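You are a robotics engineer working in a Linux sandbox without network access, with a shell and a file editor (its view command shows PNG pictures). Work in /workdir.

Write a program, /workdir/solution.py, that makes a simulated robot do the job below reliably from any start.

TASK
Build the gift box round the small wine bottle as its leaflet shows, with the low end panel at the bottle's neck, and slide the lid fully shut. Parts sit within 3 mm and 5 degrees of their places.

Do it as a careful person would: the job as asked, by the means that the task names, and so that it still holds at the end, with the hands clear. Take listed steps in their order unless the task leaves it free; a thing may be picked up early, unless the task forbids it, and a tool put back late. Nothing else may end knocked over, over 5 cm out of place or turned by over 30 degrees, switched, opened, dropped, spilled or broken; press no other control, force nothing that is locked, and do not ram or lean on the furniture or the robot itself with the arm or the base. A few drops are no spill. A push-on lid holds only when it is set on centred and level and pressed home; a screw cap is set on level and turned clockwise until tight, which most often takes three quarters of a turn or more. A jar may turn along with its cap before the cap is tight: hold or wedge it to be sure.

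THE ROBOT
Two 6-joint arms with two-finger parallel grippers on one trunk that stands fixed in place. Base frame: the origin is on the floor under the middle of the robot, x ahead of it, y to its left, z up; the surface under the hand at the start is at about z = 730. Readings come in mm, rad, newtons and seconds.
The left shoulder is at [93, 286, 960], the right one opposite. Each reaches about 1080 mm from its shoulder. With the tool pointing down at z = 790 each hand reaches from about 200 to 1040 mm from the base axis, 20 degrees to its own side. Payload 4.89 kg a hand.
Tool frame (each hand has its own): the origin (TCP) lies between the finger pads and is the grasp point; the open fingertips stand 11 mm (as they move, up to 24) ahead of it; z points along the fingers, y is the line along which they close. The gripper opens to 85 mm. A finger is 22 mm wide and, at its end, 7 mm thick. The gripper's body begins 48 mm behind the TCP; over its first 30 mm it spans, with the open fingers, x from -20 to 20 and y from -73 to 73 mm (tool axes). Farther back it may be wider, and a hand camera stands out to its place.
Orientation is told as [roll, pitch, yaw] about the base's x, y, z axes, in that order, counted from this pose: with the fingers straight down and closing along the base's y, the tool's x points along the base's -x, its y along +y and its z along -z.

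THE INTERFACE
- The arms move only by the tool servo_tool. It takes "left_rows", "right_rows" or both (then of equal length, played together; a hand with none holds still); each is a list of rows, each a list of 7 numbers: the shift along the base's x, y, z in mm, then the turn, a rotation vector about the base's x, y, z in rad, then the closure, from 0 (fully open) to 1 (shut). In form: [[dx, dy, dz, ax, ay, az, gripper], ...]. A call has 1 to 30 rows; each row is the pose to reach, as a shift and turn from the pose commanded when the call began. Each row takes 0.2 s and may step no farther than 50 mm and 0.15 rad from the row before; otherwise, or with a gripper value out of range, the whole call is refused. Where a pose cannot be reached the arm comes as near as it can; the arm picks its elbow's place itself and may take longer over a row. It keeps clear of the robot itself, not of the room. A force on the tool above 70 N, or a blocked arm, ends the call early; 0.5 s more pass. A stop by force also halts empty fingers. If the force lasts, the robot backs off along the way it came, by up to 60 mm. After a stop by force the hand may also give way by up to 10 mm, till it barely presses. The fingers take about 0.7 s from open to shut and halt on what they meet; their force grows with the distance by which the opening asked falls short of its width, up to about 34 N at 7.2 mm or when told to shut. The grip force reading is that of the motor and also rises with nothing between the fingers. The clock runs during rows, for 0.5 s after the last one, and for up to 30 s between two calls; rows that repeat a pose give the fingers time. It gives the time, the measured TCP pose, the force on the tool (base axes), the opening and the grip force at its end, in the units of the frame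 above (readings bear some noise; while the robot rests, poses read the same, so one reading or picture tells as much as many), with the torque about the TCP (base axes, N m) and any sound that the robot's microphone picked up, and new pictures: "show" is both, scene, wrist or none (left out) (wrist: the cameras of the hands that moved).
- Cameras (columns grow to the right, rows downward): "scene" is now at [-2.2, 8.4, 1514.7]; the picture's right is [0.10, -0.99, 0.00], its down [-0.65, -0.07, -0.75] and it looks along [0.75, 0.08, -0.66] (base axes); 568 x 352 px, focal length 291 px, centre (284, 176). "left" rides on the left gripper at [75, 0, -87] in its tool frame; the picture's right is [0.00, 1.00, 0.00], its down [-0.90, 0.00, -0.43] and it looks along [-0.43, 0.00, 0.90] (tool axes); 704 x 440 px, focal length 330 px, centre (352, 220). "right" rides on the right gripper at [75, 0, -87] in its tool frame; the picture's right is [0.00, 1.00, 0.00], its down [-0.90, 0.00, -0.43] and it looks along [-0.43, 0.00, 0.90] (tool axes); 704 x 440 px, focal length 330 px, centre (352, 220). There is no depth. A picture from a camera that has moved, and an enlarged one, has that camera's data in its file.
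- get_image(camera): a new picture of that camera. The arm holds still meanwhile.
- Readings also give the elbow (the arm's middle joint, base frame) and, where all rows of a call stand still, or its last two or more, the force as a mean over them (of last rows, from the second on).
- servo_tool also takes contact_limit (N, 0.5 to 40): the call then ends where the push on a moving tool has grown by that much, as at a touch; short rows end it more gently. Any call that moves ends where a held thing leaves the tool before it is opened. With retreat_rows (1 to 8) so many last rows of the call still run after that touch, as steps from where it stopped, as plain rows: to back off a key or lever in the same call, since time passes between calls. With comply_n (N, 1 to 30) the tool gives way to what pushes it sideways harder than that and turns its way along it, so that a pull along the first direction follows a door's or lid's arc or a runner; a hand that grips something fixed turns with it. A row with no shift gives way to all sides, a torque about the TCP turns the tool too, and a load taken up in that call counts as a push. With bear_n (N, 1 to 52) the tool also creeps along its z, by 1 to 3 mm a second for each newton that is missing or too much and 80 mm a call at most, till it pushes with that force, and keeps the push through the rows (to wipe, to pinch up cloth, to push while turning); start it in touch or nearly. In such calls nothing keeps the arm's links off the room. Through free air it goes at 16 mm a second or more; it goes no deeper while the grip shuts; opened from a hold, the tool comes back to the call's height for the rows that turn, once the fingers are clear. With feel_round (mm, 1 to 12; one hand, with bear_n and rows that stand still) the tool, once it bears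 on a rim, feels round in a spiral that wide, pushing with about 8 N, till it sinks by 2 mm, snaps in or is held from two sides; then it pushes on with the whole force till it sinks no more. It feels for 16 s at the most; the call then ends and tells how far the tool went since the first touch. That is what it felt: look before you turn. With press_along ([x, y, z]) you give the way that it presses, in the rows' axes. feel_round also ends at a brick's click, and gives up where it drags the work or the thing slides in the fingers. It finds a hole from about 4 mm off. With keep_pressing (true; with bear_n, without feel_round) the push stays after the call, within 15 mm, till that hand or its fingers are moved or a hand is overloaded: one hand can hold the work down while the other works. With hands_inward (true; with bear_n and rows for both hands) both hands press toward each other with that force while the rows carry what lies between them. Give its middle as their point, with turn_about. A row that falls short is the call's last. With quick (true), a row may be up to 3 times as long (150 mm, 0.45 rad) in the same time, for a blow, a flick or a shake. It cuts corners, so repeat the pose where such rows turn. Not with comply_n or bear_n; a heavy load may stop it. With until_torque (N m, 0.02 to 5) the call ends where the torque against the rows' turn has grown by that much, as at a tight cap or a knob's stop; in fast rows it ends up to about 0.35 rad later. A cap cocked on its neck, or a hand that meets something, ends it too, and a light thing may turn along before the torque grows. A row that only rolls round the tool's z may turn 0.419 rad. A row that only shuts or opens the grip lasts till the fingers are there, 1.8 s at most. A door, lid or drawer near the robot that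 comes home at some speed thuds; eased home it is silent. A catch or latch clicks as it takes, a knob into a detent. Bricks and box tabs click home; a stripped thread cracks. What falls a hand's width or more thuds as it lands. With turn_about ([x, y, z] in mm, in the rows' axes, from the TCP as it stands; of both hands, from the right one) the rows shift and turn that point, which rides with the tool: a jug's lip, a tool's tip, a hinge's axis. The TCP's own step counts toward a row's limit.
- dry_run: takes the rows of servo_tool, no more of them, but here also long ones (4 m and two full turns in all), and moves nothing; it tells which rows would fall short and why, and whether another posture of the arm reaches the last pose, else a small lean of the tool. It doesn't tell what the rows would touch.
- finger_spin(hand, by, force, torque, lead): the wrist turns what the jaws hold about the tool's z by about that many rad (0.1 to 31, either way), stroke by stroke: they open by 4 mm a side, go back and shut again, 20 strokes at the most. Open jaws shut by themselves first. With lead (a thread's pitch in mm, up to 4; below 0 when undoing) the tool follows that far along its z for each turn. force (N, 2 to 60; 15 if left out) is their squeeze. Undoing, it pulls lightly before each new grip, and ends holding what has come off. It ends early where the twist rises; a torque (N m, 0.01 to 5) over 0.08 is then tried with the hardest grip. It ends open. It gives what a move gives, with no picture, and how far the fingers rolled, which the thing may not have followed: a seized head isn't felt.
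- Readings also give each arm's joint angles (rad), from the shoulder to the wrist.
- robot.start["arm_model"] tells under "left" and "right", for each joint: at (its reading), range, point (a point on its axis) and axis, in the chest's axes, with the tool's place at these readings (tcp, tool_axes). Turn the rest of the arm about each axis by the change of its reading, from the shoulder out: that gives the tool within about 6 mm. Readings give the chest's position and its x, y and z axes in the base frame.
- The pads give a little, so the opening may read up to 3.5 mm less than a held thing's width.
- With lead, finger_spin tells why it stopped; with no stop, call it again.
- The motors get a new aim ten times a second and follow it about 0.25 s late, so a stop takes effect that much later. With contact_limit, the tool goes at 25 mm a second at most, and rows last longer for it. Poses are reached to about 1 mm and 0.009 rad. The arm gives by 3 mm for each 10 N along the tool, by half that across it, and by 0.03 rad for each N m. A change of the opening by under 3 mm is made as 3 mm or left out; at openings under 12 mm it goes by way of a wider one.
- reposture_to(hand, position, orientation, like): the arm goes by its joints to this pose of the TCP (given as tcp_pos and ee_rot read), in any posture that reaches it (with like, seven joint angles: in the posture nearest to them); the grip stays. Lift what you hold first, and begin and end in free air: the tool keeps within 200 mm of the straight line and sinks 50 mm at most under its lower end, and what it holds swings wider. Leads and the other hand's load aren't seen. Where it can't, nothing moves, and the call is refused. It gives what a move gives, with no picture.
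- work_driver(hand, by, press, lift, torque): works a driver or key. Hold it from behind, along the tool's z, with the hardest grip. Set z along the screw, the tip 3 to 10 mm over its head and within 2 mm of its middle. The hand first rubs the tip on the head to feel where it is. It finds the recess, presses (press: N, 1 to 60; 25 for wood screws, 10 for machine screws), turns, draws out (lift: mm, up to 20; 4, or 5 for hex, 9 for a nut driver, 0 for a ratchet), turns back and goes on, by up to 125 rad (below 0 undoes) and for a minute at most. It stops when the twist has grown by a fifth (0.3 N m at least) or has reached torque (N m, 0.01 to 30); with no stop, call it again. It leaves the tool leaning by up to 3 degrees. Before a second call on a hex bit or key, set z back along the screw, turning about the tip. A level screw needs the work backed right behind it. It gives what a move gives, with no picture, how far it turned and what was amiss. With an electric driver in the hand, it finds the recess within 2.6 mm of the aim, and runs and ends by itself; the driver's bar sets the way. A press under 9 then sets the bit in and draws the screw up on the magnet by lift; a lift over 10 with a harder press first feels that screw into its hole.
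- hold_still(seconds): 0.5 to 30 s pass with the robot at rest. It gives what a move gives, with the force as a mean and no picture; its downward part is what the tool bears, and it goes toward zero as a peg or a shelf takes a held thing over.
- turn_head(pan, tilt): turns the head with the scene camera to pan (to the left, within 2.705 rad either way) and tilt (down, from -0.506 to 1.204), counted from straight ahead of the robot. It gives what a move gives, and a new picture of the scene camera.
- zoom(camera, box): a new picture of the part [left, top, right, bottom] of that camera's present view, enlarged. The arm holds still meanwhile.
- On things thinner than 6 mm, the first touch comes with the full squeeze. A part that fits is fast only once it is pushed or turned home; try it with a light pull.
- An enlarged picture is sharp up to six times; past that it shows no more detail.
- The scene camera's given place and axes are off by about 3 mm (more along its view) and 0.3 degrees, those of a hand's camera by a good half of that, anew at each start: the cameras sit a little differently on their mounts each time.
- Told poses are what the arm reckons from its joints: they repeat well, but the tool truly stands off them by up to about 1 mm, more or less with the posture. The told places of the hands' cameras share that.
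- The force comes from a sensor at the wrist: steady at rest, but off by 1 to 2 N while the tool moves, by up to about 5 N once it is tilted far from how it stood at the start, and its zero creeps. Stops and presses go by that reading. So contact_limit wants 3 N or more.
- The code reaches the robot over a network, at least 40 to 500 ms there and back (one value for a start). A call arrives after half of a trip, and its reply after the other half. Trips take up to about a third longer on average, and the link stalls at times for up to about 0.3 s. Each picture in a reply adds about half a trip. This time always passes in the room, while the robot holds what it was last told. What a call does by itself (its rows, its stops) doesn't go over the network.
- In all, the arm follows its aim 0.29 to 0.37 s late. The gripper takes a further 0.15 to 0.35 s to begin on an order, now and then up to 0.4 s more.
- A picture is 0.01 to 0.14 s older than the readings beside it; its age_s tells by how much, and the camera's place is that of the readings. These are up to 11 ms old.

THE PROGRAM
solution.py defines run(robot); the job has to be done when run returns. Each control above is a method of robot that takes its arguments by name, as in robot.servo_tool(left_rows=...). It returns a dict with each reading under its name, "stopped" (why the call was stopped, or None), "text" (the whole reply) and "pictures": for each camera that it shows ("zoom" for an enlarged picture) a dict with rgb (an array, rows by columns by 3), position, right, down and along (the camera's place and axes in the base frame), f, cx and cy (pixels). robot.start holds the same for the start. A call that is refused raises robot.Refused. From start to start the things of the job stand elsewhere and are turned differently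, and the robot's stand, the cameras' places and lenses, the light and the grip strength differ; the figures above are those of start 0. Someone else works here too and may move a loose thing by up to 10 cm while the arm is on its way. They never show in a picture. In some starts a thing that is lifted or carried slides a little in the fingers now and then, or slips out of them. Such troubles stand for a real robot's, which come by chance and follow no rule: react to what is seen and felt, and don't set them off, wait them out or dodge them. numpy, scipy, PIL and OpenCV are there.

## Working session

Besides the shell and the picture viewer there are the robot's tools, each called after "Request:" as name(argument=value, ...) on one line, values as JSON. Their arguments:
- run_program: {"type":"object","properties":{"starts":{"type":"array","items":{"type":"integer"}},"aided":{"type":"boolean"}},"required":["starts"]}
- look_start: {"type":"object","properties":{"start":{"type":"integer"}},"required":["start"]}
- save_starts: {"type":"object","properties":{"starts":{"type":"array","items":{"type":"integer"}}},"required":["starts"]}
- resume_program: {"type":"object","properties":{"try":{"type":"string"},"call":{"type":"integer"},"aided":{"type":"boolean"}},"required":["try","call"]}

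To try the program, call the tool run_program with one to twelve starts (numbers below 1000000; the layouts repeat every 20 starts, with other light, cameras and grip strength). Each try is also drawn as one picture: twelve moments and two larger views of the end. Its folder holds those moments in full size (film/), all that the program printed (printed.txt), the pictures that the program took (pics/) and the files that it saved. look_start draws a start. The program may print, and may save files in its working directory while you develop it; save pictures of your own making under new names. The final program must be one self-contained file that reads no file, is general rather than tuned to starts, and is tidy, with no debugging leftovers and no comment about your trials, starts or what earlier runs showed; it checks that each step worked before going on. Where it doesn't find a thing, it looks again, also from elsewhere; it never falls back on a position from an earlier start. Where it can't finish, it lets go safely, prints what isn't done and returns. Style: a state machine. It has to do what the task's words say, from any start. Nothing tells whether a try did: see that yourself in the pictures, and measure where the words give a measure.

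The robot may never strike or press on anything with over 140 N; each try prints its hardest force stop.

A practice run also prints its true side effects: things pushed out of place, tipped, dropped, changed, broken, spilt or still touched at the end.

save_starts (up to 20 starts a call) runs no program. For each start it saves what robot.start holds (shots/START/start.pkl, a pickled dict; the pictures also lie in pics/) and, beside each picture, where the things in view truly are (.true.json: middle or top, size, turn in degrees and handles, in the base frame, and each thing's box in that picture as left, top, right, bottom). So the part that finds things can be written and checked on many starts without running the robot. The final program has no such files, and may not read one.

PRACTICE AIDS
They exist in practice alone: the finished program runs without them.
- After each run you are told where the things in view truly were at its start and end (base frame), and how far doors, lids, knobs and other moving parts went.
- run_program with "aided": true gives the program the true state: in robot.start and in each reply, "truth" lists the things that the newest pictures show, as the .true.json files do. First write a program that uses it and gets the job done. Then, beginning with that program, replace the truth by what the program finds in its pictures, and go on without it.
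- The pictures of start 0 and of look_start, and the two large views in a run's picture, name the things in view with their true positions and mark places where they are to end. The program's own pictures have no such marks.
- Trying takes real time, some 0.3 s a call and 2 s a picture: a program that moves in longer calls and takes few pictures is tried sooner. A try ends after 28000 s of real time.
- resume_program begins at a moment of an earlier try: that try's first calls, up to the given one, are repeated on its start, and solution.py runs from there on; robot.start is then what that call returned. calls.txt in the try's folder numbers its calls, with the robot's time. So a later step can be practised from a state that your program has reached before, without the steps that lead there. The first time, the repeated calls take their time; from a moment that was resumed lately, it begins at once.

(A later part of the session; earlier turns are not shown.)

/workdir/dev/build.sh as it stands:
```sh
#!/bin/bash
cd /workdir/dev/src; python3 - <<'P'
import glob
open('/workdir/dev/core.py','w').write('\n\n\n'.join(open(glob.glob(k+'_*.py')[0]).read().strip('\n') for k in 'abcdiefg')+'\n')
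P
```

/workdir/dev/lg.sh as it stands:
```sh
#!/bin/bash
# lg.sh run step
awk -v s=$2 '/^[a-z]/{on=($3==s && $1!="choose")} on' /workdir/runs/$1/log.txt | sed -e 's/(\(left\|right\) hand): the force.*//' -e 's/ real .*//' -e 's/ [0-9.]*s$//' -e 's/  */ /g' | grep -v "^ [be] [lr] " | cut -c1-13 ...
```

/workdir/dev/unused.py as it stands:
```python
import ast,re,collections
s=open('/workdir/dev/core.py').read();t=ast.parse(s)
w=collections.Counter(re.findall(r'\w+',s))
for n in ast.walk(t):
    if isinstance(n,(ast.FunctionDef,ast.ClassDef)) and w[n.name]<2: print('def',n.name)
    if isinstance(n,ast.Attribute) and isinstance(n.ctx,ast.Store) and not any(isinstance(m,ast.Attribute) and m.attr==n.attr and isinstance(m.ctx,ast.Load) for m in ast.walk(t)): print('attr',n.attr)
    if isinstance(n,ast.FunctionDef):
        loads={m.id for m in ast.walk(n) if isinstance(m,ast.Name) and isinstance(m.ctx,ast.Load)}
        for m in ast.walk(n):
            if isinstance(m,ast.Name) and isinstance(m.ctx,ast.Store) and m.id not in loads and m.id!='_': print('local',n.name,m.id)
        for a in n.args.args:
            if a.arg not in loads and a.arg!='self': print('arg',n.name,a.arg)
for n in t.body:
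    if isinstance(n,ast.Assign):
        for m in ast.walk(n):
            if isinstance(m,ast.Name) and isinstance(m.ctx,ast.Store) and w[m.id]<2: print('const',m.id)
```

```bash
cd /workdir; bash dev/lg.sh 040_start40003 11 | cut -c1-220 | head -70; echo ------; bash dev/lg.sh 040_start40007 11 | cut -c1-220 | head -70
```

```text
approach step 11 call 374 t 771
 66 loose d [ 0.2 -0.6 -0.1] [-0.1 -0. -0.1] sup [0.76, 0.96] 0.88 at [ 716.3 -166.3 768.6]
grip step 11 call 377 t 775
 f [ 716. -268.2 789. ] [ 0. -1. 1.2] [17. 1. 5.]
 opening 16.0
lift step 11 call 379 t 781
 f [ 716. -268.1 818.6] [ 0.3 -0.6 -0.2] [2. 6. 1.]
carry step 11 call 380 t 784
align step 11 call 381 t 786
 66 box d [ 0.9 -0.2 -1.1] [ 0. -0.1 0.1] sup [0.0, 0.98, 1.0] 0.89 at [737.7 121.6 748.7]
 67 held d [ 1.3 0.2 -1.8] [-0.1 -0.4 -0. ] sup [0.61, 0.95, 0.83] 0.82 at [ 739.8 -127.9 830.2]
 f [ 736.9 -230.7 851.9] [ 0.4 -1.2 0.3] [11. 4. 4.]
lay_nose step 11 call 385 t 791
 f [ 737.6 -194.4 856.1] [ 0.3 -1.1 -0.2] [10. 1. 1.]
 f [ 737.5 -194.5 850.4] [ 0.7 -0.8 0.2] [9. 9. 3.]
insert step 11 call 387 t 798
 f [ 737.3 -166.4 849.6] [ 0.8 -1.1 1. ] [19. 6. 1.]
 short 179.4
align step 11 call 388 t 801
 67 box d [-1.7 0.6 0.6] [0. 0.1 0. ] sup [0.4, 1.0, 1.0] 0.89 at [735.2 121.6 748.7]
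 68 held d [-2.1 -0.2 1.7] [-0. 0. 0.] sup [0.86, 0.95, 0.72] 0.82 at [735.9 -64.6 830.5]
 SETBACK the lid has caught and moved in the fingers
recover step 11 call 391 t 801
 f [ 737.4 -188.3 850.1] [ 0.2 -0.8 0.6] [10. 1. 1.]
align step 11 call 392 t 808
 68 box d [ 2.5 1. -0.5] [ 0. -0. 0.] sup [0.15, 1.0, 1.0] 0.89 at [737.5 121.7 748.7]
 69 held d [ 2. 0.2 -1.5] [ 0.1 -0. -0. ] sup [0.59, 0.96, 0.74] 0.78 at [738.2 -86.3 828.9]
 f [ 737.4 -188.2 851.6] [ 0. -0.7 -0.1] [-1. 1. 2.]
insert step 11 call 396 t 813
 f [ 736.6 -166.3 851.8] [ 0.2 -1.3 0. ] [ 6. -1. 2.]
 short 179.4
align step 11 call 397 t 815
 69 box d [-1.3 0.9 0.4] [ 0. -0.2 -0. ] sup [0.35, 1.0, 1.0] 0.88 at [735.4 121.9 748.8]
 70 held d [-2.5 0. 2.3] [0.8 0.2 0.5] sup [0.86, 0.91, 0.77] 0.84 at [734.8 -64.1 832.5]
 SETBACK the lid has caught and moved in the fingers
recover step 11 call 400 t 815
 f [ 736.8 -188. 851.9] [ 0.5 -0.6 -0.2] [0. 7. 4.]
align step 11 call 401 t 820
 70 box d [ 1.5 0.4 -0.2] [ 0. -0.1 0.1] sup [0.15, 1.0, 1.0] 0.89 at [736.8 121.7 748.8]
 71 held d [ 0. 0. -0.2] [-0. -0. 0.] sup [0.83, 0.91, 0.77] 0.83 at [735. -86.1 832.6]
 f [ 736.6 -187.8 852.3] [-0.3 -0.4 1. ] [22. 10. 16.]
insert step 11 call 405 t 826
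 f [ 736.5 -166.9 851.6] [ 0.2 -0.9 0.2] [16. 3. 5.]
 short 179.8
align step 11 call 406 t 828
 71 box d [ 0.1 0.5 -0.1] [-0.1 0.4 0.1] sup [0.35, 1.0, 1.0] 0.9 at [735.5 121.3 748.9]
 72 held d [ 0.4 -0.2 -0.3] [-0.3 0. -0.4] sup [0.84, 0.93, 0.74] 0.83 at [736.9 -65.1 831. ]
 f [ 737.5 -166.8 851.9] [-0.2 -0.9 -0.1] [10. -2. 4.]
insert step 11 call 410 t 833
 f [737.6 -86.4 852.2] [ 0.5 -1. -0.1] [3. 4. 3.]
 short 99.3
align step 11 call 411 t 838
 72 box d [ 0.2 -0.2 0.2] [ 0. -0.2 -0. ] sup [0.75, 0.98, 1.0] 0.91 at [735.6 120.3 749.6]
 73 held d [-0.1 -0.1 0.3] [-0.1 0.1 -0.1] sup [0.85, 0.95, 0.87] 0.89 at [737. 15.3 832.3]
 f [737.4 -86.8 851.9] [ 0.3 -1.1 -0.2] [0. 4. 2.]
insert step 11 call 415 t 842
 f [736.7 -12.3 851.7] [ 0.2 -0.7 -0.4] [0. 2. 4.]
 short 24.9
align step 11 call 416 t 846
 73 box d [-0.1 -0.2 -0.1] [-0. 0.2 -0.1] sup [1.0, 1.0, 1.0] 0.91 at [735.5 120. 749.5]
 74 held d [ 0.4 -0.1 -0.2] [-0.3 0.2 -0.3] sup [0.79, 0.86, 0.88] 0.85 at [736.4 89.2 832.1]
 f [736.8 -12.4 851.7] [ 0.1 -0.6 0.3] [5. 0. 1.]
insert step 11 call 420 t 850
 f [736.7 12.8 851.8] [ 0.4 -1.1 0.6] [9. 3. 2.]
 short -0.3
release step 11 call 421 t 854
inspect step 11 call 423 t 858
 74 box d [ 0.1 0.4 -0.3] [-0.1 0. -0. ] sup [0.98, 1.0, 1.0] 0.93 at [735.6 120.4 749.2]
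 75 seated d [ 0. -0.2 -0.3] [0. 0. 0.2] sup [0.96, 0.89, 0.93] 0.92 at [735.7 114.1 831.5]
------
approach step 11 call 368 t 713
 65 loose d [ 1. -0.6 -0.3] [ 0.1 -0.1 0.1] sup [0.79, 0.95] 0.88 at [ 866. -216.5 768.4]
grip step 11 call 371 t 717
 f [ 863.7 -318.9 788.5] [ 0.7 -0.8 0.4] [9. 8. 2.]
 opening 16.0
lift step 11 call 373 t 723
 f [ 863.4 -319.1 818.7] [ 1. -1. -1.3] [ 9. 11. 2.]
carry step 11 call 374 t 725
align step 11 call 375 t 727
 65 box d [ 1.6 -1.4 -1.2] [-0.1 -0. -0. ] sup [0.0, 1.0, 0.98] 0.92 at [887. 70.1 748.7]
 66 held d [-0.4 0.1 -0.8] [-0.3 -0.3 0. ] sup [0.87, 0.95, 0.92] 0.92 at [ 884.5 -178.4 831.3]
 f [ 884.2 -282.1 851.6] [ 1. -0.7 -1. ] [ 2. 12. 2.]
lay_nose step 11 call 379 t 731
 f [ 884. -245.4 855.7] [ 0.9 -0.8 -0.7] [6. 9. 2.]
 f [ 884.1 -245.6 849.6] [ 1. -0.7 -0.2] [13. 13. 4.]
insert step 11 call 381 t 738
 f [ 884.6 -218.5 850. ] [ 0.7 -1.1 0.4] [22. 6. 2.]
 short 180.2
align step 11 call 382 t 741
 66 box d [-0.4 0.7 -0.1] [0.1 0.1 0.1] sup [0.3, 0.98, 0.98] 0.9 at [885.9 71.1 749. ]
 67 held d [-0. 0.1 0.6] [ 0.3 -0. -0.1] sup [0.86, 0.96, 0.89] 0.9 at [ 886.2 -115.6 830.4]
 f [ 884.3 -218.4 851.6] [ 0.9 -0.8 -0.9] [ 5. 10. 2.]
insert step 11 call 386 t 745
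 ! 387 stopped in row 18 
 f [ 883.9 -139.7 852.3] [1. 0.1 0.2] [14. 11. 3.]
 SETBACK the lid sticks 102 mm before its seat
recover step 11 call 388 t 750
 f [ 884.1 -162.4 852.3] [ 0.9 -0.5 -0.1] [ 3. 12. 1.]
align step 11 call 389 t 752
 67 box d [ 0.5 -0. -0.2] [-0.1 -0. -0.1] sup [0.65, 1.0, 0.98] 0.92 at [886. 70.5 749.1]
 68 held d [-0.3 -0. -0.9] [ 0.1 -0.3 -0.1] sup [0.87, 0.93, 0.86] 0.88 at [885.8 -59.7 831.2]
 f [ 884. -162.2 853. ] [ 1.3 -0.5 -0.9] [ 0. 18. 2.]
insert step 11 call 393 t 756
 f [ 885. -138.5 853. ] [ 0.6 -1. -0.4] [12. 8. 4.]
 short 100.0
align step 11 call 394 t 758
 68 box d [-0. -0.2 0.2] [ 0. -0.2 0. ] sup [0.8, 1.0, 0.98] 0.93 at [885.8 69.9 749.6]
 69 held d [-0. -0.1 -0. ] [ 0.1 -0.1 0. ] sup [0.84, 0.94, 0.89] 0.89 at [886.3 -36.1 831.6]
 f [ 884.8 -139.2 853.4] [ 0.6 0.1 -1. ] [-14. 6. 0.]
insert step 11 call 398 t 762
 f [884.3 -63.5 853.5] [ 0.7 -1. -0.9] [7. 6. 1.]
 short 24.8
align step 11 call 399 t 766
 69 box d [ 0.5 -0.3 -0.8] [-0.1 0.1 -0.1] sup [0.85, 1.0, 0.98] 0.92 at [886.1 69.5 749. ]
 70 held d [-0. -0. -0.5] [-0.1 -0.1 0.2] sup [0.79, 0.88, 0.81] 0.82 at [885.8 38.9 831.8]
 f [884.3 -63.5 853.5] [ 0.6 -0.6 -0.1] [5. 6. 1.]
insert step 11 call 403 t 769
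 f [884.2 -39.2 853.7] [ 0.7 -1.1 -0.1] [9. 6. 1.]
 short 0.3
release step 11 call 404 t 773
inspect step 11 call 406 t 777
 70 box d [-0.1 0.2 0.1] [ 0. -0.1 0.1] sup [0.98, 1.0, 0.98] 0.93 at [885.9 69.7 749.3]
 71 seated d [ 0.1 -0.6 -0.3] [0. 0. 0.2] sup [0.94, 0.96, 0.9] 0.93 at [886. 63.1 831.6]
```

```bash
cd /workdir; cat dev/src/g_job.py
```

```text
# ---------------------------------------------------------------------------- the job

MOST_SETBACKS = 20
LID_NOSE_LAID = 207.0
NUDGES = 0.9 * np.array([(0, 0), (0, 1), (0, -1), (1, 0), (-1, 0), (0, 2), (0, -2), (1, 1), (-1, -1), (1, -1), (-1, 1)])
DIPS = (2.5, 4.5)


class Job:
    """A state machine: each state is a method that does its work and returns the next state."""

    def __init__(self, robot):
        self.robot = robot
        self.arms = [Arm(robot, 'left'), Arm(robot, 'right')]
        self.cameras = Cameras(robot, self.arms)
        self.bench = self.planner = self.plan = None
        self.calibrated = False
        self.step = 0
        self.short, self.nudge = 0.0, np.zeros(3)
        self.fumbles = 0
        self.setbacks = [0] * (len(STEPS) + 1)

    def run(self):
        state = self.survey
        while state:
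            try:
                state = state()
            except (Setback, self.robot.Refused) as setback:
                print('Setback:', setback)
                self.setbacks[self.step] += getattr(setback, 'weight', 1)
                state = self.recover if self.setbacks[self.step] <= MOST_SETBACKS else self.give_up

    # ------------------------------------------------------------------------ shared moves

    def other(self, arm):
        return self.arms[arm is self.arms[0]]

    def parking(self, arm):
        """Where an idle hand waits: out of the way, with its camera turned to the box."""
        return level(*(arm.base + (490, arm.side * 90, 190)), -arm.side * 65) @ frame(turn=-32 * Y) @ TOOL_DOWN

    def move(self, arm, rows, **options):
        """Runs rows and tells why they stopped, if they did; a lost load is a setback."""
        stopped = arm.follow(rows, **options)
        if arm.load and (stopped or arm.opening < 3):
            arm.set_opening(0)
            if arm.opening < 3:
                part = arm.load
                arm.carry(None)
                self.bench.lose(part)
                raise Setback('the %s has slipped out of the fingers' % part.kind.name)
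        return stopped

    def travel(self, arm, goal):
        rows = self.planner.way(arm, goal)
        if rows is None:
            raise Setback('no way is free for the %s arm' % arm.name)
        stopped = self.move(arm, rows)
        if stopped:
            raise Setback(stopped)

    def park(self, arm):
        """Moves a hand aside; one with a load waits low over the table."""
        goal = self.planner.free_place(arm) if arm.load else self.parking(arm)
        if goal is not None and not is_near(arm.pose, goal, 5, 5):
            self.travel(arm, goal)
        if not arm.load and arm.asked < FULL_OPENING:
            arm.set_opening(FULL_OPENING)

    def let_go(self, arm, wider=10):
        """Opens a hand a little and draws it back along its fingers, as far as there is room."""
        arm.carry(None)
        arm.set_opening(arm.opening + wider)
        obstacles = self.bench.obstacles()
        backs = [back for back in (STAND_OFF, 45)
                 if self.planner.gap(arm, backed(arm.pose, back), arm.opening, obstacles) > 0]
        arm.line(backed(arm.aim, max(backs, default=25)), 12.0)

    def set_down(self, arm):
        """Lowers a load onto a free place and lets it go; it has to be looked for afterwards."""
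        part = arm.load
        self.park(arm)
        drop = part.corners[:, 2].min() - TABLE_HEIGHT + 10
        self.move(arm, between(arm.pose, shifted(arm.pose, -drop * Z), 3.0), contact_limit=5)
        self.let_go(arm, 20)
        self.bench.lose(part)

    def look(self, arm, viewpoints):
        """A hand's picture from the first viewpoint that it can get to, in a list that may be empty."""
        for pose in itertools.islice(viewpoints, 8):
            rows = self.planner.way(arm, pose)
            if rows and not arm.follow(rows):
                return [self.cameras.hand(arm)]
        return []

    def look_at_box(self, arm):
        """Measures the box in pictures from three sides, which also show the part at work."""
        shown = np.concatenate([body.corners for body in (*self.bench.box, self.plan.part)])
        views = self.cameras.all_round(arm, shown)
        if self.bench.measure_box(views) < SEEN:
            self.bench.find_box(self.look_over_table()[:1])
            raise Setback('the box is not where it was', 3)
        return views

    def look_over_table(self):
        corners_of = [[(-200, y - 230, TABLE_TOP), (150, y + 230, 170)] for y in (0, -450, 400)]
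        return [self.cameras.zoom('scene', placed(self.bench.board.pose, points)) for points in corners_of]

    def check_built(self, views):
        """A post that is clearly seen to lean is a setback; after a fall, so is any part not seen at its seat."""
        bench = self.bench
        shaken, bench.shaken = bench.shaken, False
        for part in bench.box[1:]:
            if (shaken or part.kind is POST) and not part.askew and bench.is_in_sight(views, part):
                _, confirmed, sits = bench.seating(views, part)
                if not sits and (shaken or confirmed > 0.7):
                    bench.doubted.append(part)
        if bench.doubted:
            raise Setback('the %s seems to have been knocked out of place' % bench.doubted[0].kind.name)

    def look_around(self, points, distance, count, frame_in=None):
        """Pictures of some points from several sides, enlarged to the points `frame_in` if these are given."""
        arm, views = self.free_hand_for(points.mean(0)), []
        for _ in range(count):
            for view in self.look(arm, self.planner.clearest_viewpoints(arm, points, distance, views)):
                views.append(view if frame_in is None else self.cameras.zoom(arm.name, frame_in))
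        return views

    def hints(self, lost):
        """Where a lost part seems to be: to the head, then to a hand that looks from place to place."""
        bench = self.bench
        views = [self.cameras.zoom('scene', padded([lost.middle], 110)), *self.look_over_table()]
        finds = sorted((bench.locate([view], lost) for view in views), key=lambda find: -find[0])
        yield from (part for evidence, part in finds[:2] if evidence > HINTED)
        spots = placed(bench.board.pose, grid((-130, 80, 210), (-500, 500, 200), 0))
        for spot in [lost.middle] + sorted(spots, key=lambda spot: np.linalg.norm(spot - lost.middle)):
            patch = spot + grid((-60, 60, 20), (-60, 60, 20), 0)
            patch[:, 2] = bench.ground(patch) + 5
            views = self.look_around(patch, 400 if lost.kind is BOTTLE else 300, 2)
            evidence, part = bench.locate(views + [self.cameras.zoom('scene', padded(patch, 80))], lost)
            if evidence > HINTED:
                yield part

    def free_hand_for(self, point):
        """The empty hand that is nearest to a point, with the other one out of its way."""
        arm = min(self.planner.empty_arms, key=lambda arm: np.linalg.norm(arm.base - point))
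        self.park(self.other(arm))
        return arm

    # ------------------------------------------------------------------------ states

    def survey(self):
        """Moves the hands aside and finds the kit with the head's camera."""
        for arm in self.arms:
            above = shifted(arm.pose, (self.parking(arm)[2, 3] - arm.pose[2, 3]) * Z)
            arm.follow(between(arm.pose, above) + between(above, self.parking(arm), 40.0))
        for pan, tilt in ((0.0, 0.75), (0.5, 0.75), (-0.5, 0.75), (0.0, 1.1)):
            kit = find_kit(self.cameras.turn_head(pan, tilt))
            if kit is not None:
                self.bench = Bench(kit)
                self.planner = Planner(self.bench, self.arms)
                return self.calibrate
        raise Setback('the kit is not to be seen')

    def calibrate(self):
        """Finds each camera's error on its mount, from pictures of the kit."""
        bench, cameras = self.bench, self.cameras
        overview = self.look_over_table()
        cameras.balance('scene', overview, bench.floor)
        bench.measure_kit(overview, 24.0)
        kits = []
        for arm in self.arms:
            middle, views = bench.board.pose[:3, 3], []
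            for yaws in ((0, 45, -45), (75, 60), (-75, -60)):
                views += self.look(arm, self.planner.viewpoints(arm, middle, 270, yaws))
            views += self.look(arm, self.planner.viewpoints(arm, middle + arm.side * 150 * Y, 340, leans=(15, 30, 45)))
            self.park(arm)
            cameras.balance(arm.name, views, bench.floor)
            error = bench.measure_kit(views, 12.0, (3, 3, 4, 0.4, 0.4, 0.4))
            cameras.mounts[arm.name] = cameras.mounts[arm.name] @ error
            if bench.support(views, bench.floor) < 0.7:
                raise Setback('the floor is not clear in the pictures')
            kits.append(bench.board.pose)
        cameras.mounts['scene'] = bench.measure_head(overview, blend(*kits, 0.5))
        self.calibrated = True
        return self.choose

    def choose(self):
        """Takes up the first step of the leaflet that isn't done, and plans it."""
        self.step, self.plan = self.bench.next_step(), None
        if self.bench.missing:
            return self.search
        if self.bench.doubted:
            return self.review
        if self.step == len(STEPS):
            return self.finish
        kind, holders = STEPS[self.step][0], [arm for arm in self.arms if arm.load]
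        parts = [part for part in self.bench.parts if part.kind is kind and part.step is None]
        parts = [part for part in parts if clearance(part.solids, self.bench.floor.solids) < 10] or parts
        if holders and holders[0].load in parts:
            self.plan = Plan(0.0, holders[0].load, holders[0])
            self.park(self.other(self.plan.arm))
            return self.carry
        parts.sort(key=lambda part: apart(part.pose, self.bench.seat(self.step))[0])
        in_place = is_near(parts[0].pose, self.bench.seat(self.step), 6, 10)
        for make_plan in (self.planner.plan, self.planner.plan_fetch, self.planner.plan_shove)[:1 if in_place else 3]:
            plans = [plan for plan in (make_plan(part, self.step) for part in parts) if plan]
            if plans:
                floor = self.bench.floor.pose
                self.plan = min(plans, key=lambda plan: plan.cost + apart(plan.part.pose, floor)[0] / 20)
                self.park(self.other(self.plan.arm))
                return self.approach if self.plan.shove is None else self.shove
            if holders:
                self.set_down(holders[0])
                return self.choose
        if in_place:
            parts[0].step, parts[0].askew = self.step, True
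            return self.choose
        self.bench.lose(parts[0])
        raise Setback('no hand can get at the %s' % kind.name, 4)

    def search(self):
        """Looks for a missing part; close pictures from several sides have to bear a hint out."""
        bench, lost = self.bench, self.bench.missing[0]
        for arm in self.arms:
            self.park(arm)
        best = (DOUBTFUL, None)
        for hint in self.hints(lost):
            for _ in range(3):
                around = np.concatenate([padded([hint.middle], 50), padded(hint.corners, 15)])
                views = self.look_around(hint.corners, 400 if lost.kind is BOTTLE else 270, 3, around)
                evidence, part = bench.locate(views + [self.cameras.zoom('scene', around)], hint)
                elsewhere, hint = np.linalg.norm(part.middle - hint.middle) > 35, part
                if evidence < HINTED or not elsewhere:
                    break
            best = max(best, (evidence, part), key=lambda find: find[0])
            if evidence > FOUND:
                break
        if best[1] is None:
            raise Setback('the %s is not to be found' % lost.kind.name, MOST_SETBACKS // 2)
        bench.missing.remove(lost)
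        bench.parts.append(best[1])
        return self.choose

    def review(self):
        """Takes a clear look at a built part that was in doubt; if it doesn't sit, it is built in anew."""
        part = self.bench.doubted.pop()
        views = self.look_around(part.corners, 250, 2)
        if self.bench.is_in_sight(views, part):
            self.bench.measure_box(views)
            found, confirmed, sits = self.bench.seating(views, part)
            if not sits:
                part.step, part.pose = None, found
                if confirmed < SEEN:
                    self.bench.lose(part)
                raise Setback('the %s does not sit in its place' % part.kind.name)
        return self.choose

    def shove(self):
        """Pushes a part out of a tight spot with shut fingers; it has to be looked for afterwards."""
        arm, part = self.plan.arm, self.plan.part
        tool = part.pose @ self.plan.grasp.pose
        arm.set_opening(0)
        self.travel(arm, shifted(tool, STAND_OFF * Z))
        if not arm.line(tool, 4.0, contact_limit=5):
            arm.line(shifted(tool, self.plan.shove + 8 * unit(self.plan.shove)), 5.0, contact_limit=8)
        part.pose = shifted(part.pose, (arm.pose - tool)[:3, 3] * (1, 1, 0))
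        clear = shifted(arm.aim, -4 * unit(self.plan.shove))
        arm.follow([clear] + between(clear, shifted(clear, STAND_OFF * Z), 10.0))
        self.bench.lose(part)
        raise Setback('the %s lay in a tight spot' % part.kind.name, 2)

    def approach(self):
        """Brings the open hand before the part and looks where exactly it is now."""
        plan, arm, part = self.plan, self.plan.arm, self.plan.part
        part.pose = expected = part.pose @ level(0, 0, 0, plan.twin)
        arm.asked = plan.opening
        self.travel(arm, backed(part.pose @ plan.grasp.pose, STAND_OFF))
        views = [self.cameras.hand(arm), self.cameras.zoom('scene', part.corners)]
        if self.other(arm).load is part:
            self.bench.measure_freely(views, part, 1.5)
        elif self.bench.measure_loose(views, part) < SEEN:
            part.pose = expected
            self.bench.lose(part)
            raise Setback('the %s is not where it was' % part.kind.name)
        elif not is_near(expected, part.pose, 8, 8):
            raise Setback('the %s has been moved' % part.kind.name)
        return self.grip

    def grip(self):
        """Feels its way to the part, shuts the fingers and checks their opening."""
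        plan, arm, part = self.plan, self.plan.arm, self.plan.part
        tool = part.pose @ plan.grasp.pose
        far, near = backed(tool, 45), backed(tool, 6)
        arm.follow(between(arm.pose, far, 10.0) + between(far, near, 5.0) + between(near, tool, 2.0), contact_limit=8)
        if is_near(arm.pose, tool, 3, 3):
            arm.set_opening(0)
        if arm.asked or abs(arm.opening + 0.7 - plan.grasp.width) > 3:
            self.let_go(arm, plan.opening - arm.opening)
            if self.other(arm).load is not part:
                self.bench.lose(part)
            raise Setback('the fingers have missed the %s' % part.kind.name)
        part.pose = arm.pose @ inverse(plan.grasp.pose)
        arm.carry(part)
        self.fumbles, self.nudge = 0, np.zeros(3)
        if self.other(arm).load is part:
            return self.take_over
        if self.bench.is_engaged(part, self.step):
            self.short = self.bench.shortfall(part, self.step)
            return self.align
        return self.lift

    def lift(self):
        """Draws the part straight up, till it is clear of its neighbours."""
        arm = self.plan.arm
        obstacles, load = self.planner.surroundings(arm)
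        above = shifted(arm.aim, 30 * Z)
        for _ in range(8):
            higher = shifted(above, 10 * Z)
            if self.planner.gap(arm, above, arm.opening, obstacles, load) < WAY_GAP and arm.posture(higher):
                above = higher
        if self.move(arm, between(arm.aim, above, 5.0), contact_limit=15):
            self.let_go(arm)
            raise Setback('the %s does not come free' % self.plan.part.kind.name)
        return self.carry if self.plan.direct else self.offer

    def offer(self):
        """Holds the part out to the other hand, which can take it as the box needs."""
        arm, part = self.plan.arm, self.plan.part
        for _ in range(3):
            meeting = self.planner.meeting_for(arm, self.step)
            if not meeting:
                raise Setback('the hands cannot pass the %s' % part.kind.name)
            self.travel(arm, meeting[0])
            believed = part.pose
            self.bench.measure_fetched(self.cameras.all_round(arm, part.corners), arm)
            if is_near(believed, part.pose, 2.5, 5):
                self.plan = meeting[1]
                return self.approach
        raise Setback('the %s keeps sliding' % part.kind.name)

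    def take_over(self):
        giver = self.other(self.plan.arm)
        self.let_go(giver, 14)
        self.park(giver)
        return self.carry

    def carry(self):
        """Brings the part to a short way before where it enters the box."""
        arm = self.plan.arm
        self.short = self.plan.part.kind.entries[0] + HOVER_GAP
        self.travel(arm, self.bench.seat(self.step, self.short) @ inverse(arm.hold))
        return self.align

    def align(self):
        """Measures the box and the part in the fingers, and lines the one up with the other."""
        arm, part = self.plan.arm, self.plan.part
        outside = self.short > part.kind.entries[0]
        for _ in range(4):
            hold, views = arm.hold, self.look_at_box(arm)
            if self.bench.measure_held(views, arm) < SEEN - 0.1:
                raise Setback('the %s is not clear in the pictures' % part.kind.name)
            if self.bench.shaken or part.kind.joint in ('grooves', 'rails'):
                self.check_built(views)
            if outside:
                arm.check_aim()
            elif not is_near(hold, arm.hold, 2.5, 1.8):
                raise Setback('the %s has caught and moved in the fingers' % part.kind.name)
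            goal = shifted(self.bench.seat(self.step, self.short), self.nudge) @ inverse(arm.hold)
            lined_up = is_near(arm.pose, goal, 4, 2.5)
            if not self.move(arm, between(arm.aim, goal, 5.0), contact_limit=6) and lined_up:
                break
        else:
            raise Setback('the %s does not line up with the box' % part.kind.name)
        if outside and part.kind.joint == 'rails':
            return self.lay_nose
        if outside and part.kind.joint == 'grooves' and self.short < part.kind.pauses[0] + 4:
            return self.find_grooves
        return self.insert

    def find_grooves(self):
        """Dips a panel between the posts, here and there, till nothing bears it up.

        Pushed any farther onto a post's top, it would turn in the fingers and drag the post over.
        """
        arm, kind = self.plan.arm, self.plan.part.kind
        middle = arm.aim
        for nudge in NUDGES:
            self.nudge = self.bench.seat(self.step)[:3, :2] @ nudge
            pose = above = shifted(middle, self.nudge)
            self.move(arm, [above])
            free = arm.upward_force()
            for short in kind.entries[0] - np.array(DIPS):
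                self.move(arm, between(pose, pose := shifted(above, (short - self.short) * Z), 1.5))
                if arm.upward_force() > free + 1.7:
                    break
            else:
                self.short = short
                return self.align
            self.move(arm, between(pose, above, 3.0))
        raise Setback('the %s does not find its grooves' % kind.name)

    def lay_nose(self):
        """Brings the lid in high and lays its nose on the low end panel, level with the rails."""
        arm = self.plan.arm
        raised = shifted(arm.aim, 4.5 * Z)
        over = shifted(raised, (LID_NOSE_LAID - self.short) * self.bench.way_out(self.step))
        if self.move(arm, between(arm.aim, raised) + between(raised, over, 2.0), contact_limit=4):
            raise Setback('the lid does not pass between the posts')
        self.move(arm, between(over, shifted(over, -6.5 * Z), 2.0), contact_limit=4)
        self.short = LID_NOSE_LAID
        return self.insert

    def insert(self):
        """Moves the part in, slowly wherever it meets the box anew, and stops at any resistance.

        A chamfer that has stopped a part has also guided it, so the push is tried again as long
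        as it gains. Not so where a panel enters, which would turn in the fingers, or with the
        lid, which would shove the box.
        """
        arm, part = self.plan.arm, self.plan.part
        last = self.planner.nearest_to_seat(arm, self.step)
        if last is None:
            raise Setback('the %s lies too far askew in the fingers' % part.kind.name)
        pause = max((pause for pause in part.kind.pauses if pause < self.short - 4), default=0)
        end = max(pause, last) - 0.6
        limit, pushes = (4.5, 1) if part.kind is LID or pause else (7, 4)
        self.short = max(self.short, end + 0.6)
        for _ in range(pushes):
            shorts = [self.short]
            while shorts[-1] > end:
                ahead = min(abs(shorts[-1] - entry) for entry in (*part.kind.entries, 0))
                shorts.append(max(end, shorts[-1] - np.clip(ahead / 2, 0.8, 5)))
            rows = [shifted(arm.aim, (short - self.short) * self.bench.way_out(self.step)) for short in shorts[1:]]
            stopped = self.move(arm, rows, contact_limit=limit)
            self.short = self.bench.shortfall(part, self.step)
            if not stopped or self.short < last + 1.2 or self.short > shorts[0] - 0.6:
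                break
        if self.short < last + 3:
            return self.release
        if stopped:
            raise Setback('the %s sticks %.0f mm before its seat' % (part.kind.name, self.short))
        return self.align

    def release(self):
        self.let_go(self.plan.arm, 20 if self.plan.part.kind is BOTTLE else 10)
        return self.inspect

    def inspect(self):
        """Counts the part as built in, and notes each one that the pictures don't show at its seat."""
        views, placed_part = self.look_at_box(self.plan.arm), self.plan.part
        placed_part.step, placed_part.pose = self.step, self.bench.seat(self.step)
        for part in self.bench.box[1:]:
            judged = part is placed_part or not part.askew and self.bench.is_in_sight(views, part)
            if judged and not self.bench.seating(views, part)[2]:
                self.bench.doubted.append(part)
        return self.choose

    def recover(self):
        """Goes on from a setback. A held part is tried again, each time a little aside, and at last set down."""
        if not self.calibrated:
            return self.survey
        holders = [arm for arm in self.arms if self.plan and arm.load is self.plan.part]
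        if not holders:
            return self.choose
        arm, part = holders[0], holders[0].load
        self.plan.arm = arm
        self.fumbles += 1
        short, hover = self.bench.shortfall(part, self.step), part.kind.entries[0] + HOVER_GAP
        at_box = short < hover + 5 and is_near(part.pose, self.bench.seat(self.step, short), 10, 10)
        hopeful = self.fumbles < len(NUDGES) and self.planner.nearest_to_seat(arm, self.step) is not None
        again = hopeful and not self.bench.doubted
        if at_box:
            self.short = min(hover, short + HOVER_GAP) if again else hover
            back = shifted(arm.aim, (self.short - short) * self.bench.way_out(self.step))
            self.move(arm, between(arm.aim, back, 5.0), contact_limit=12)
        self.park(self.other(arm))
        if again:
            self.nudge = self.bench.seat(self.step)[:3, :2] @ NUDGES[self.fumbles if part.kind.joint == 'socket' else 0]
            return self.align if at_box else self.carry
        if not hopeful:
            if self.fumbles <= 3 and self.planner.meeting_for(arm, self.step):
                return self.offer
            self.set_down(arm)
        self.park(arm)
        return self.choose

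    def give_up(self):
        """Sets down what is held, clears the hands away and tells what is left to do."""
        for arm in self.arms if self.calibrated else ():
            with contextlib.suppress(Setback):
                if arm.load:
                    self.set_down(arm)
                self.park(arm)
        built = {part.step for part in self.bench.parts} if self.calibrated else ()
        print('Not built in:', ', '.join(kind.name for step, (kind, _) in enumerate(STEPS) if step not in built))

    def finish(self):
        for arm in self.arms:
            self.park(arm)
        print('The gift box is built and its lid is shut.')
        for part in self.bench.parts:
            if part.askew:
                print('Not done: a %s seems a little out of place, and no hand can get at it.' % part.kind.name)


def run(robot):
    Job(robot).run()
```

```bash
cd /workdir; bash dev/build.sh; wc -l dev/core.py; awk 'length>120' dev/core.py; python3 dev/unused.py; python3 -m pyflakes dev/core.py 2>&1 | head; grep -n "open(\|pickle\|np.load\|imread\|imwrite\|truth\|start [0-9]\|trial\|debug\|TODO" dev/core.py; grep -n "print(" dev/core.py; grep -n "#" dev/core.py | cut -c1-160
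```

```text
2229 dev/core.py
def __len__
arg plan_shove step
attr weight
python3.13: No module named pyflakes
653:    """Moves a freedom to the best of many trial changes, as a start for `fit`.
1016:    Many trial poses are each let down till they rest on something, and rated by colours and
1018:    lay on a thing that is not known to be there. A trial is a turn and a middle.
1067:    def first_trials(self, clues, count):
1089:        turns, middles = map(np.concatenate, zip(*(self.first_trials(clues, 3000) for clues in self.clues)))
1750:                print('Setback:', setback)
2217:        print('Not built in:', ', '.join(kind.name for step, (kind, _) in enumerate(STEPS) if step not in built))
2222:        print('The gift box is built and its lid is shut.')
2225:                print('Not done: a %s seems a little out of place, and no hand can get at it.' % part.kind.name)
20:# ---------------------------------------------------------------------------- poses and boxes
176:# ---------------------------------------------------------------------------- models of the things
371:# Plates have x along their length, y across their faces and z = 0 at their lower edge.
395:# The box floor has z = 0 at its top and the bottle's foot towards +y.
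400:# The leaflet's steps, each with its part's seat in the floor's frame.
409:# The kit's frame is that of the floor as it is laid out on the board.
456:# ---------------------------------------------------------------------------- fitting models to pictures
461:# For each material: the logarithms of red and of blue over green, how far they may stray,
462:# and the least and greatest logarithm of green.
695:# ---------------------------------------------------------------------------- the arms and cameras
939:# ---------------------------------------------------------------------------- finding a lost part
1113:# ---------------------------------------------------------------------------- what stands on the table
1408:# ---------------------------------------------------------------------------- planning grasps and ways
1722:# ---------------------------------------------------------------------------- the job
1754:    # ------------------------------------------------------------------------ shared moves
1871:    # ------------------------------------------------------------------------ states
```

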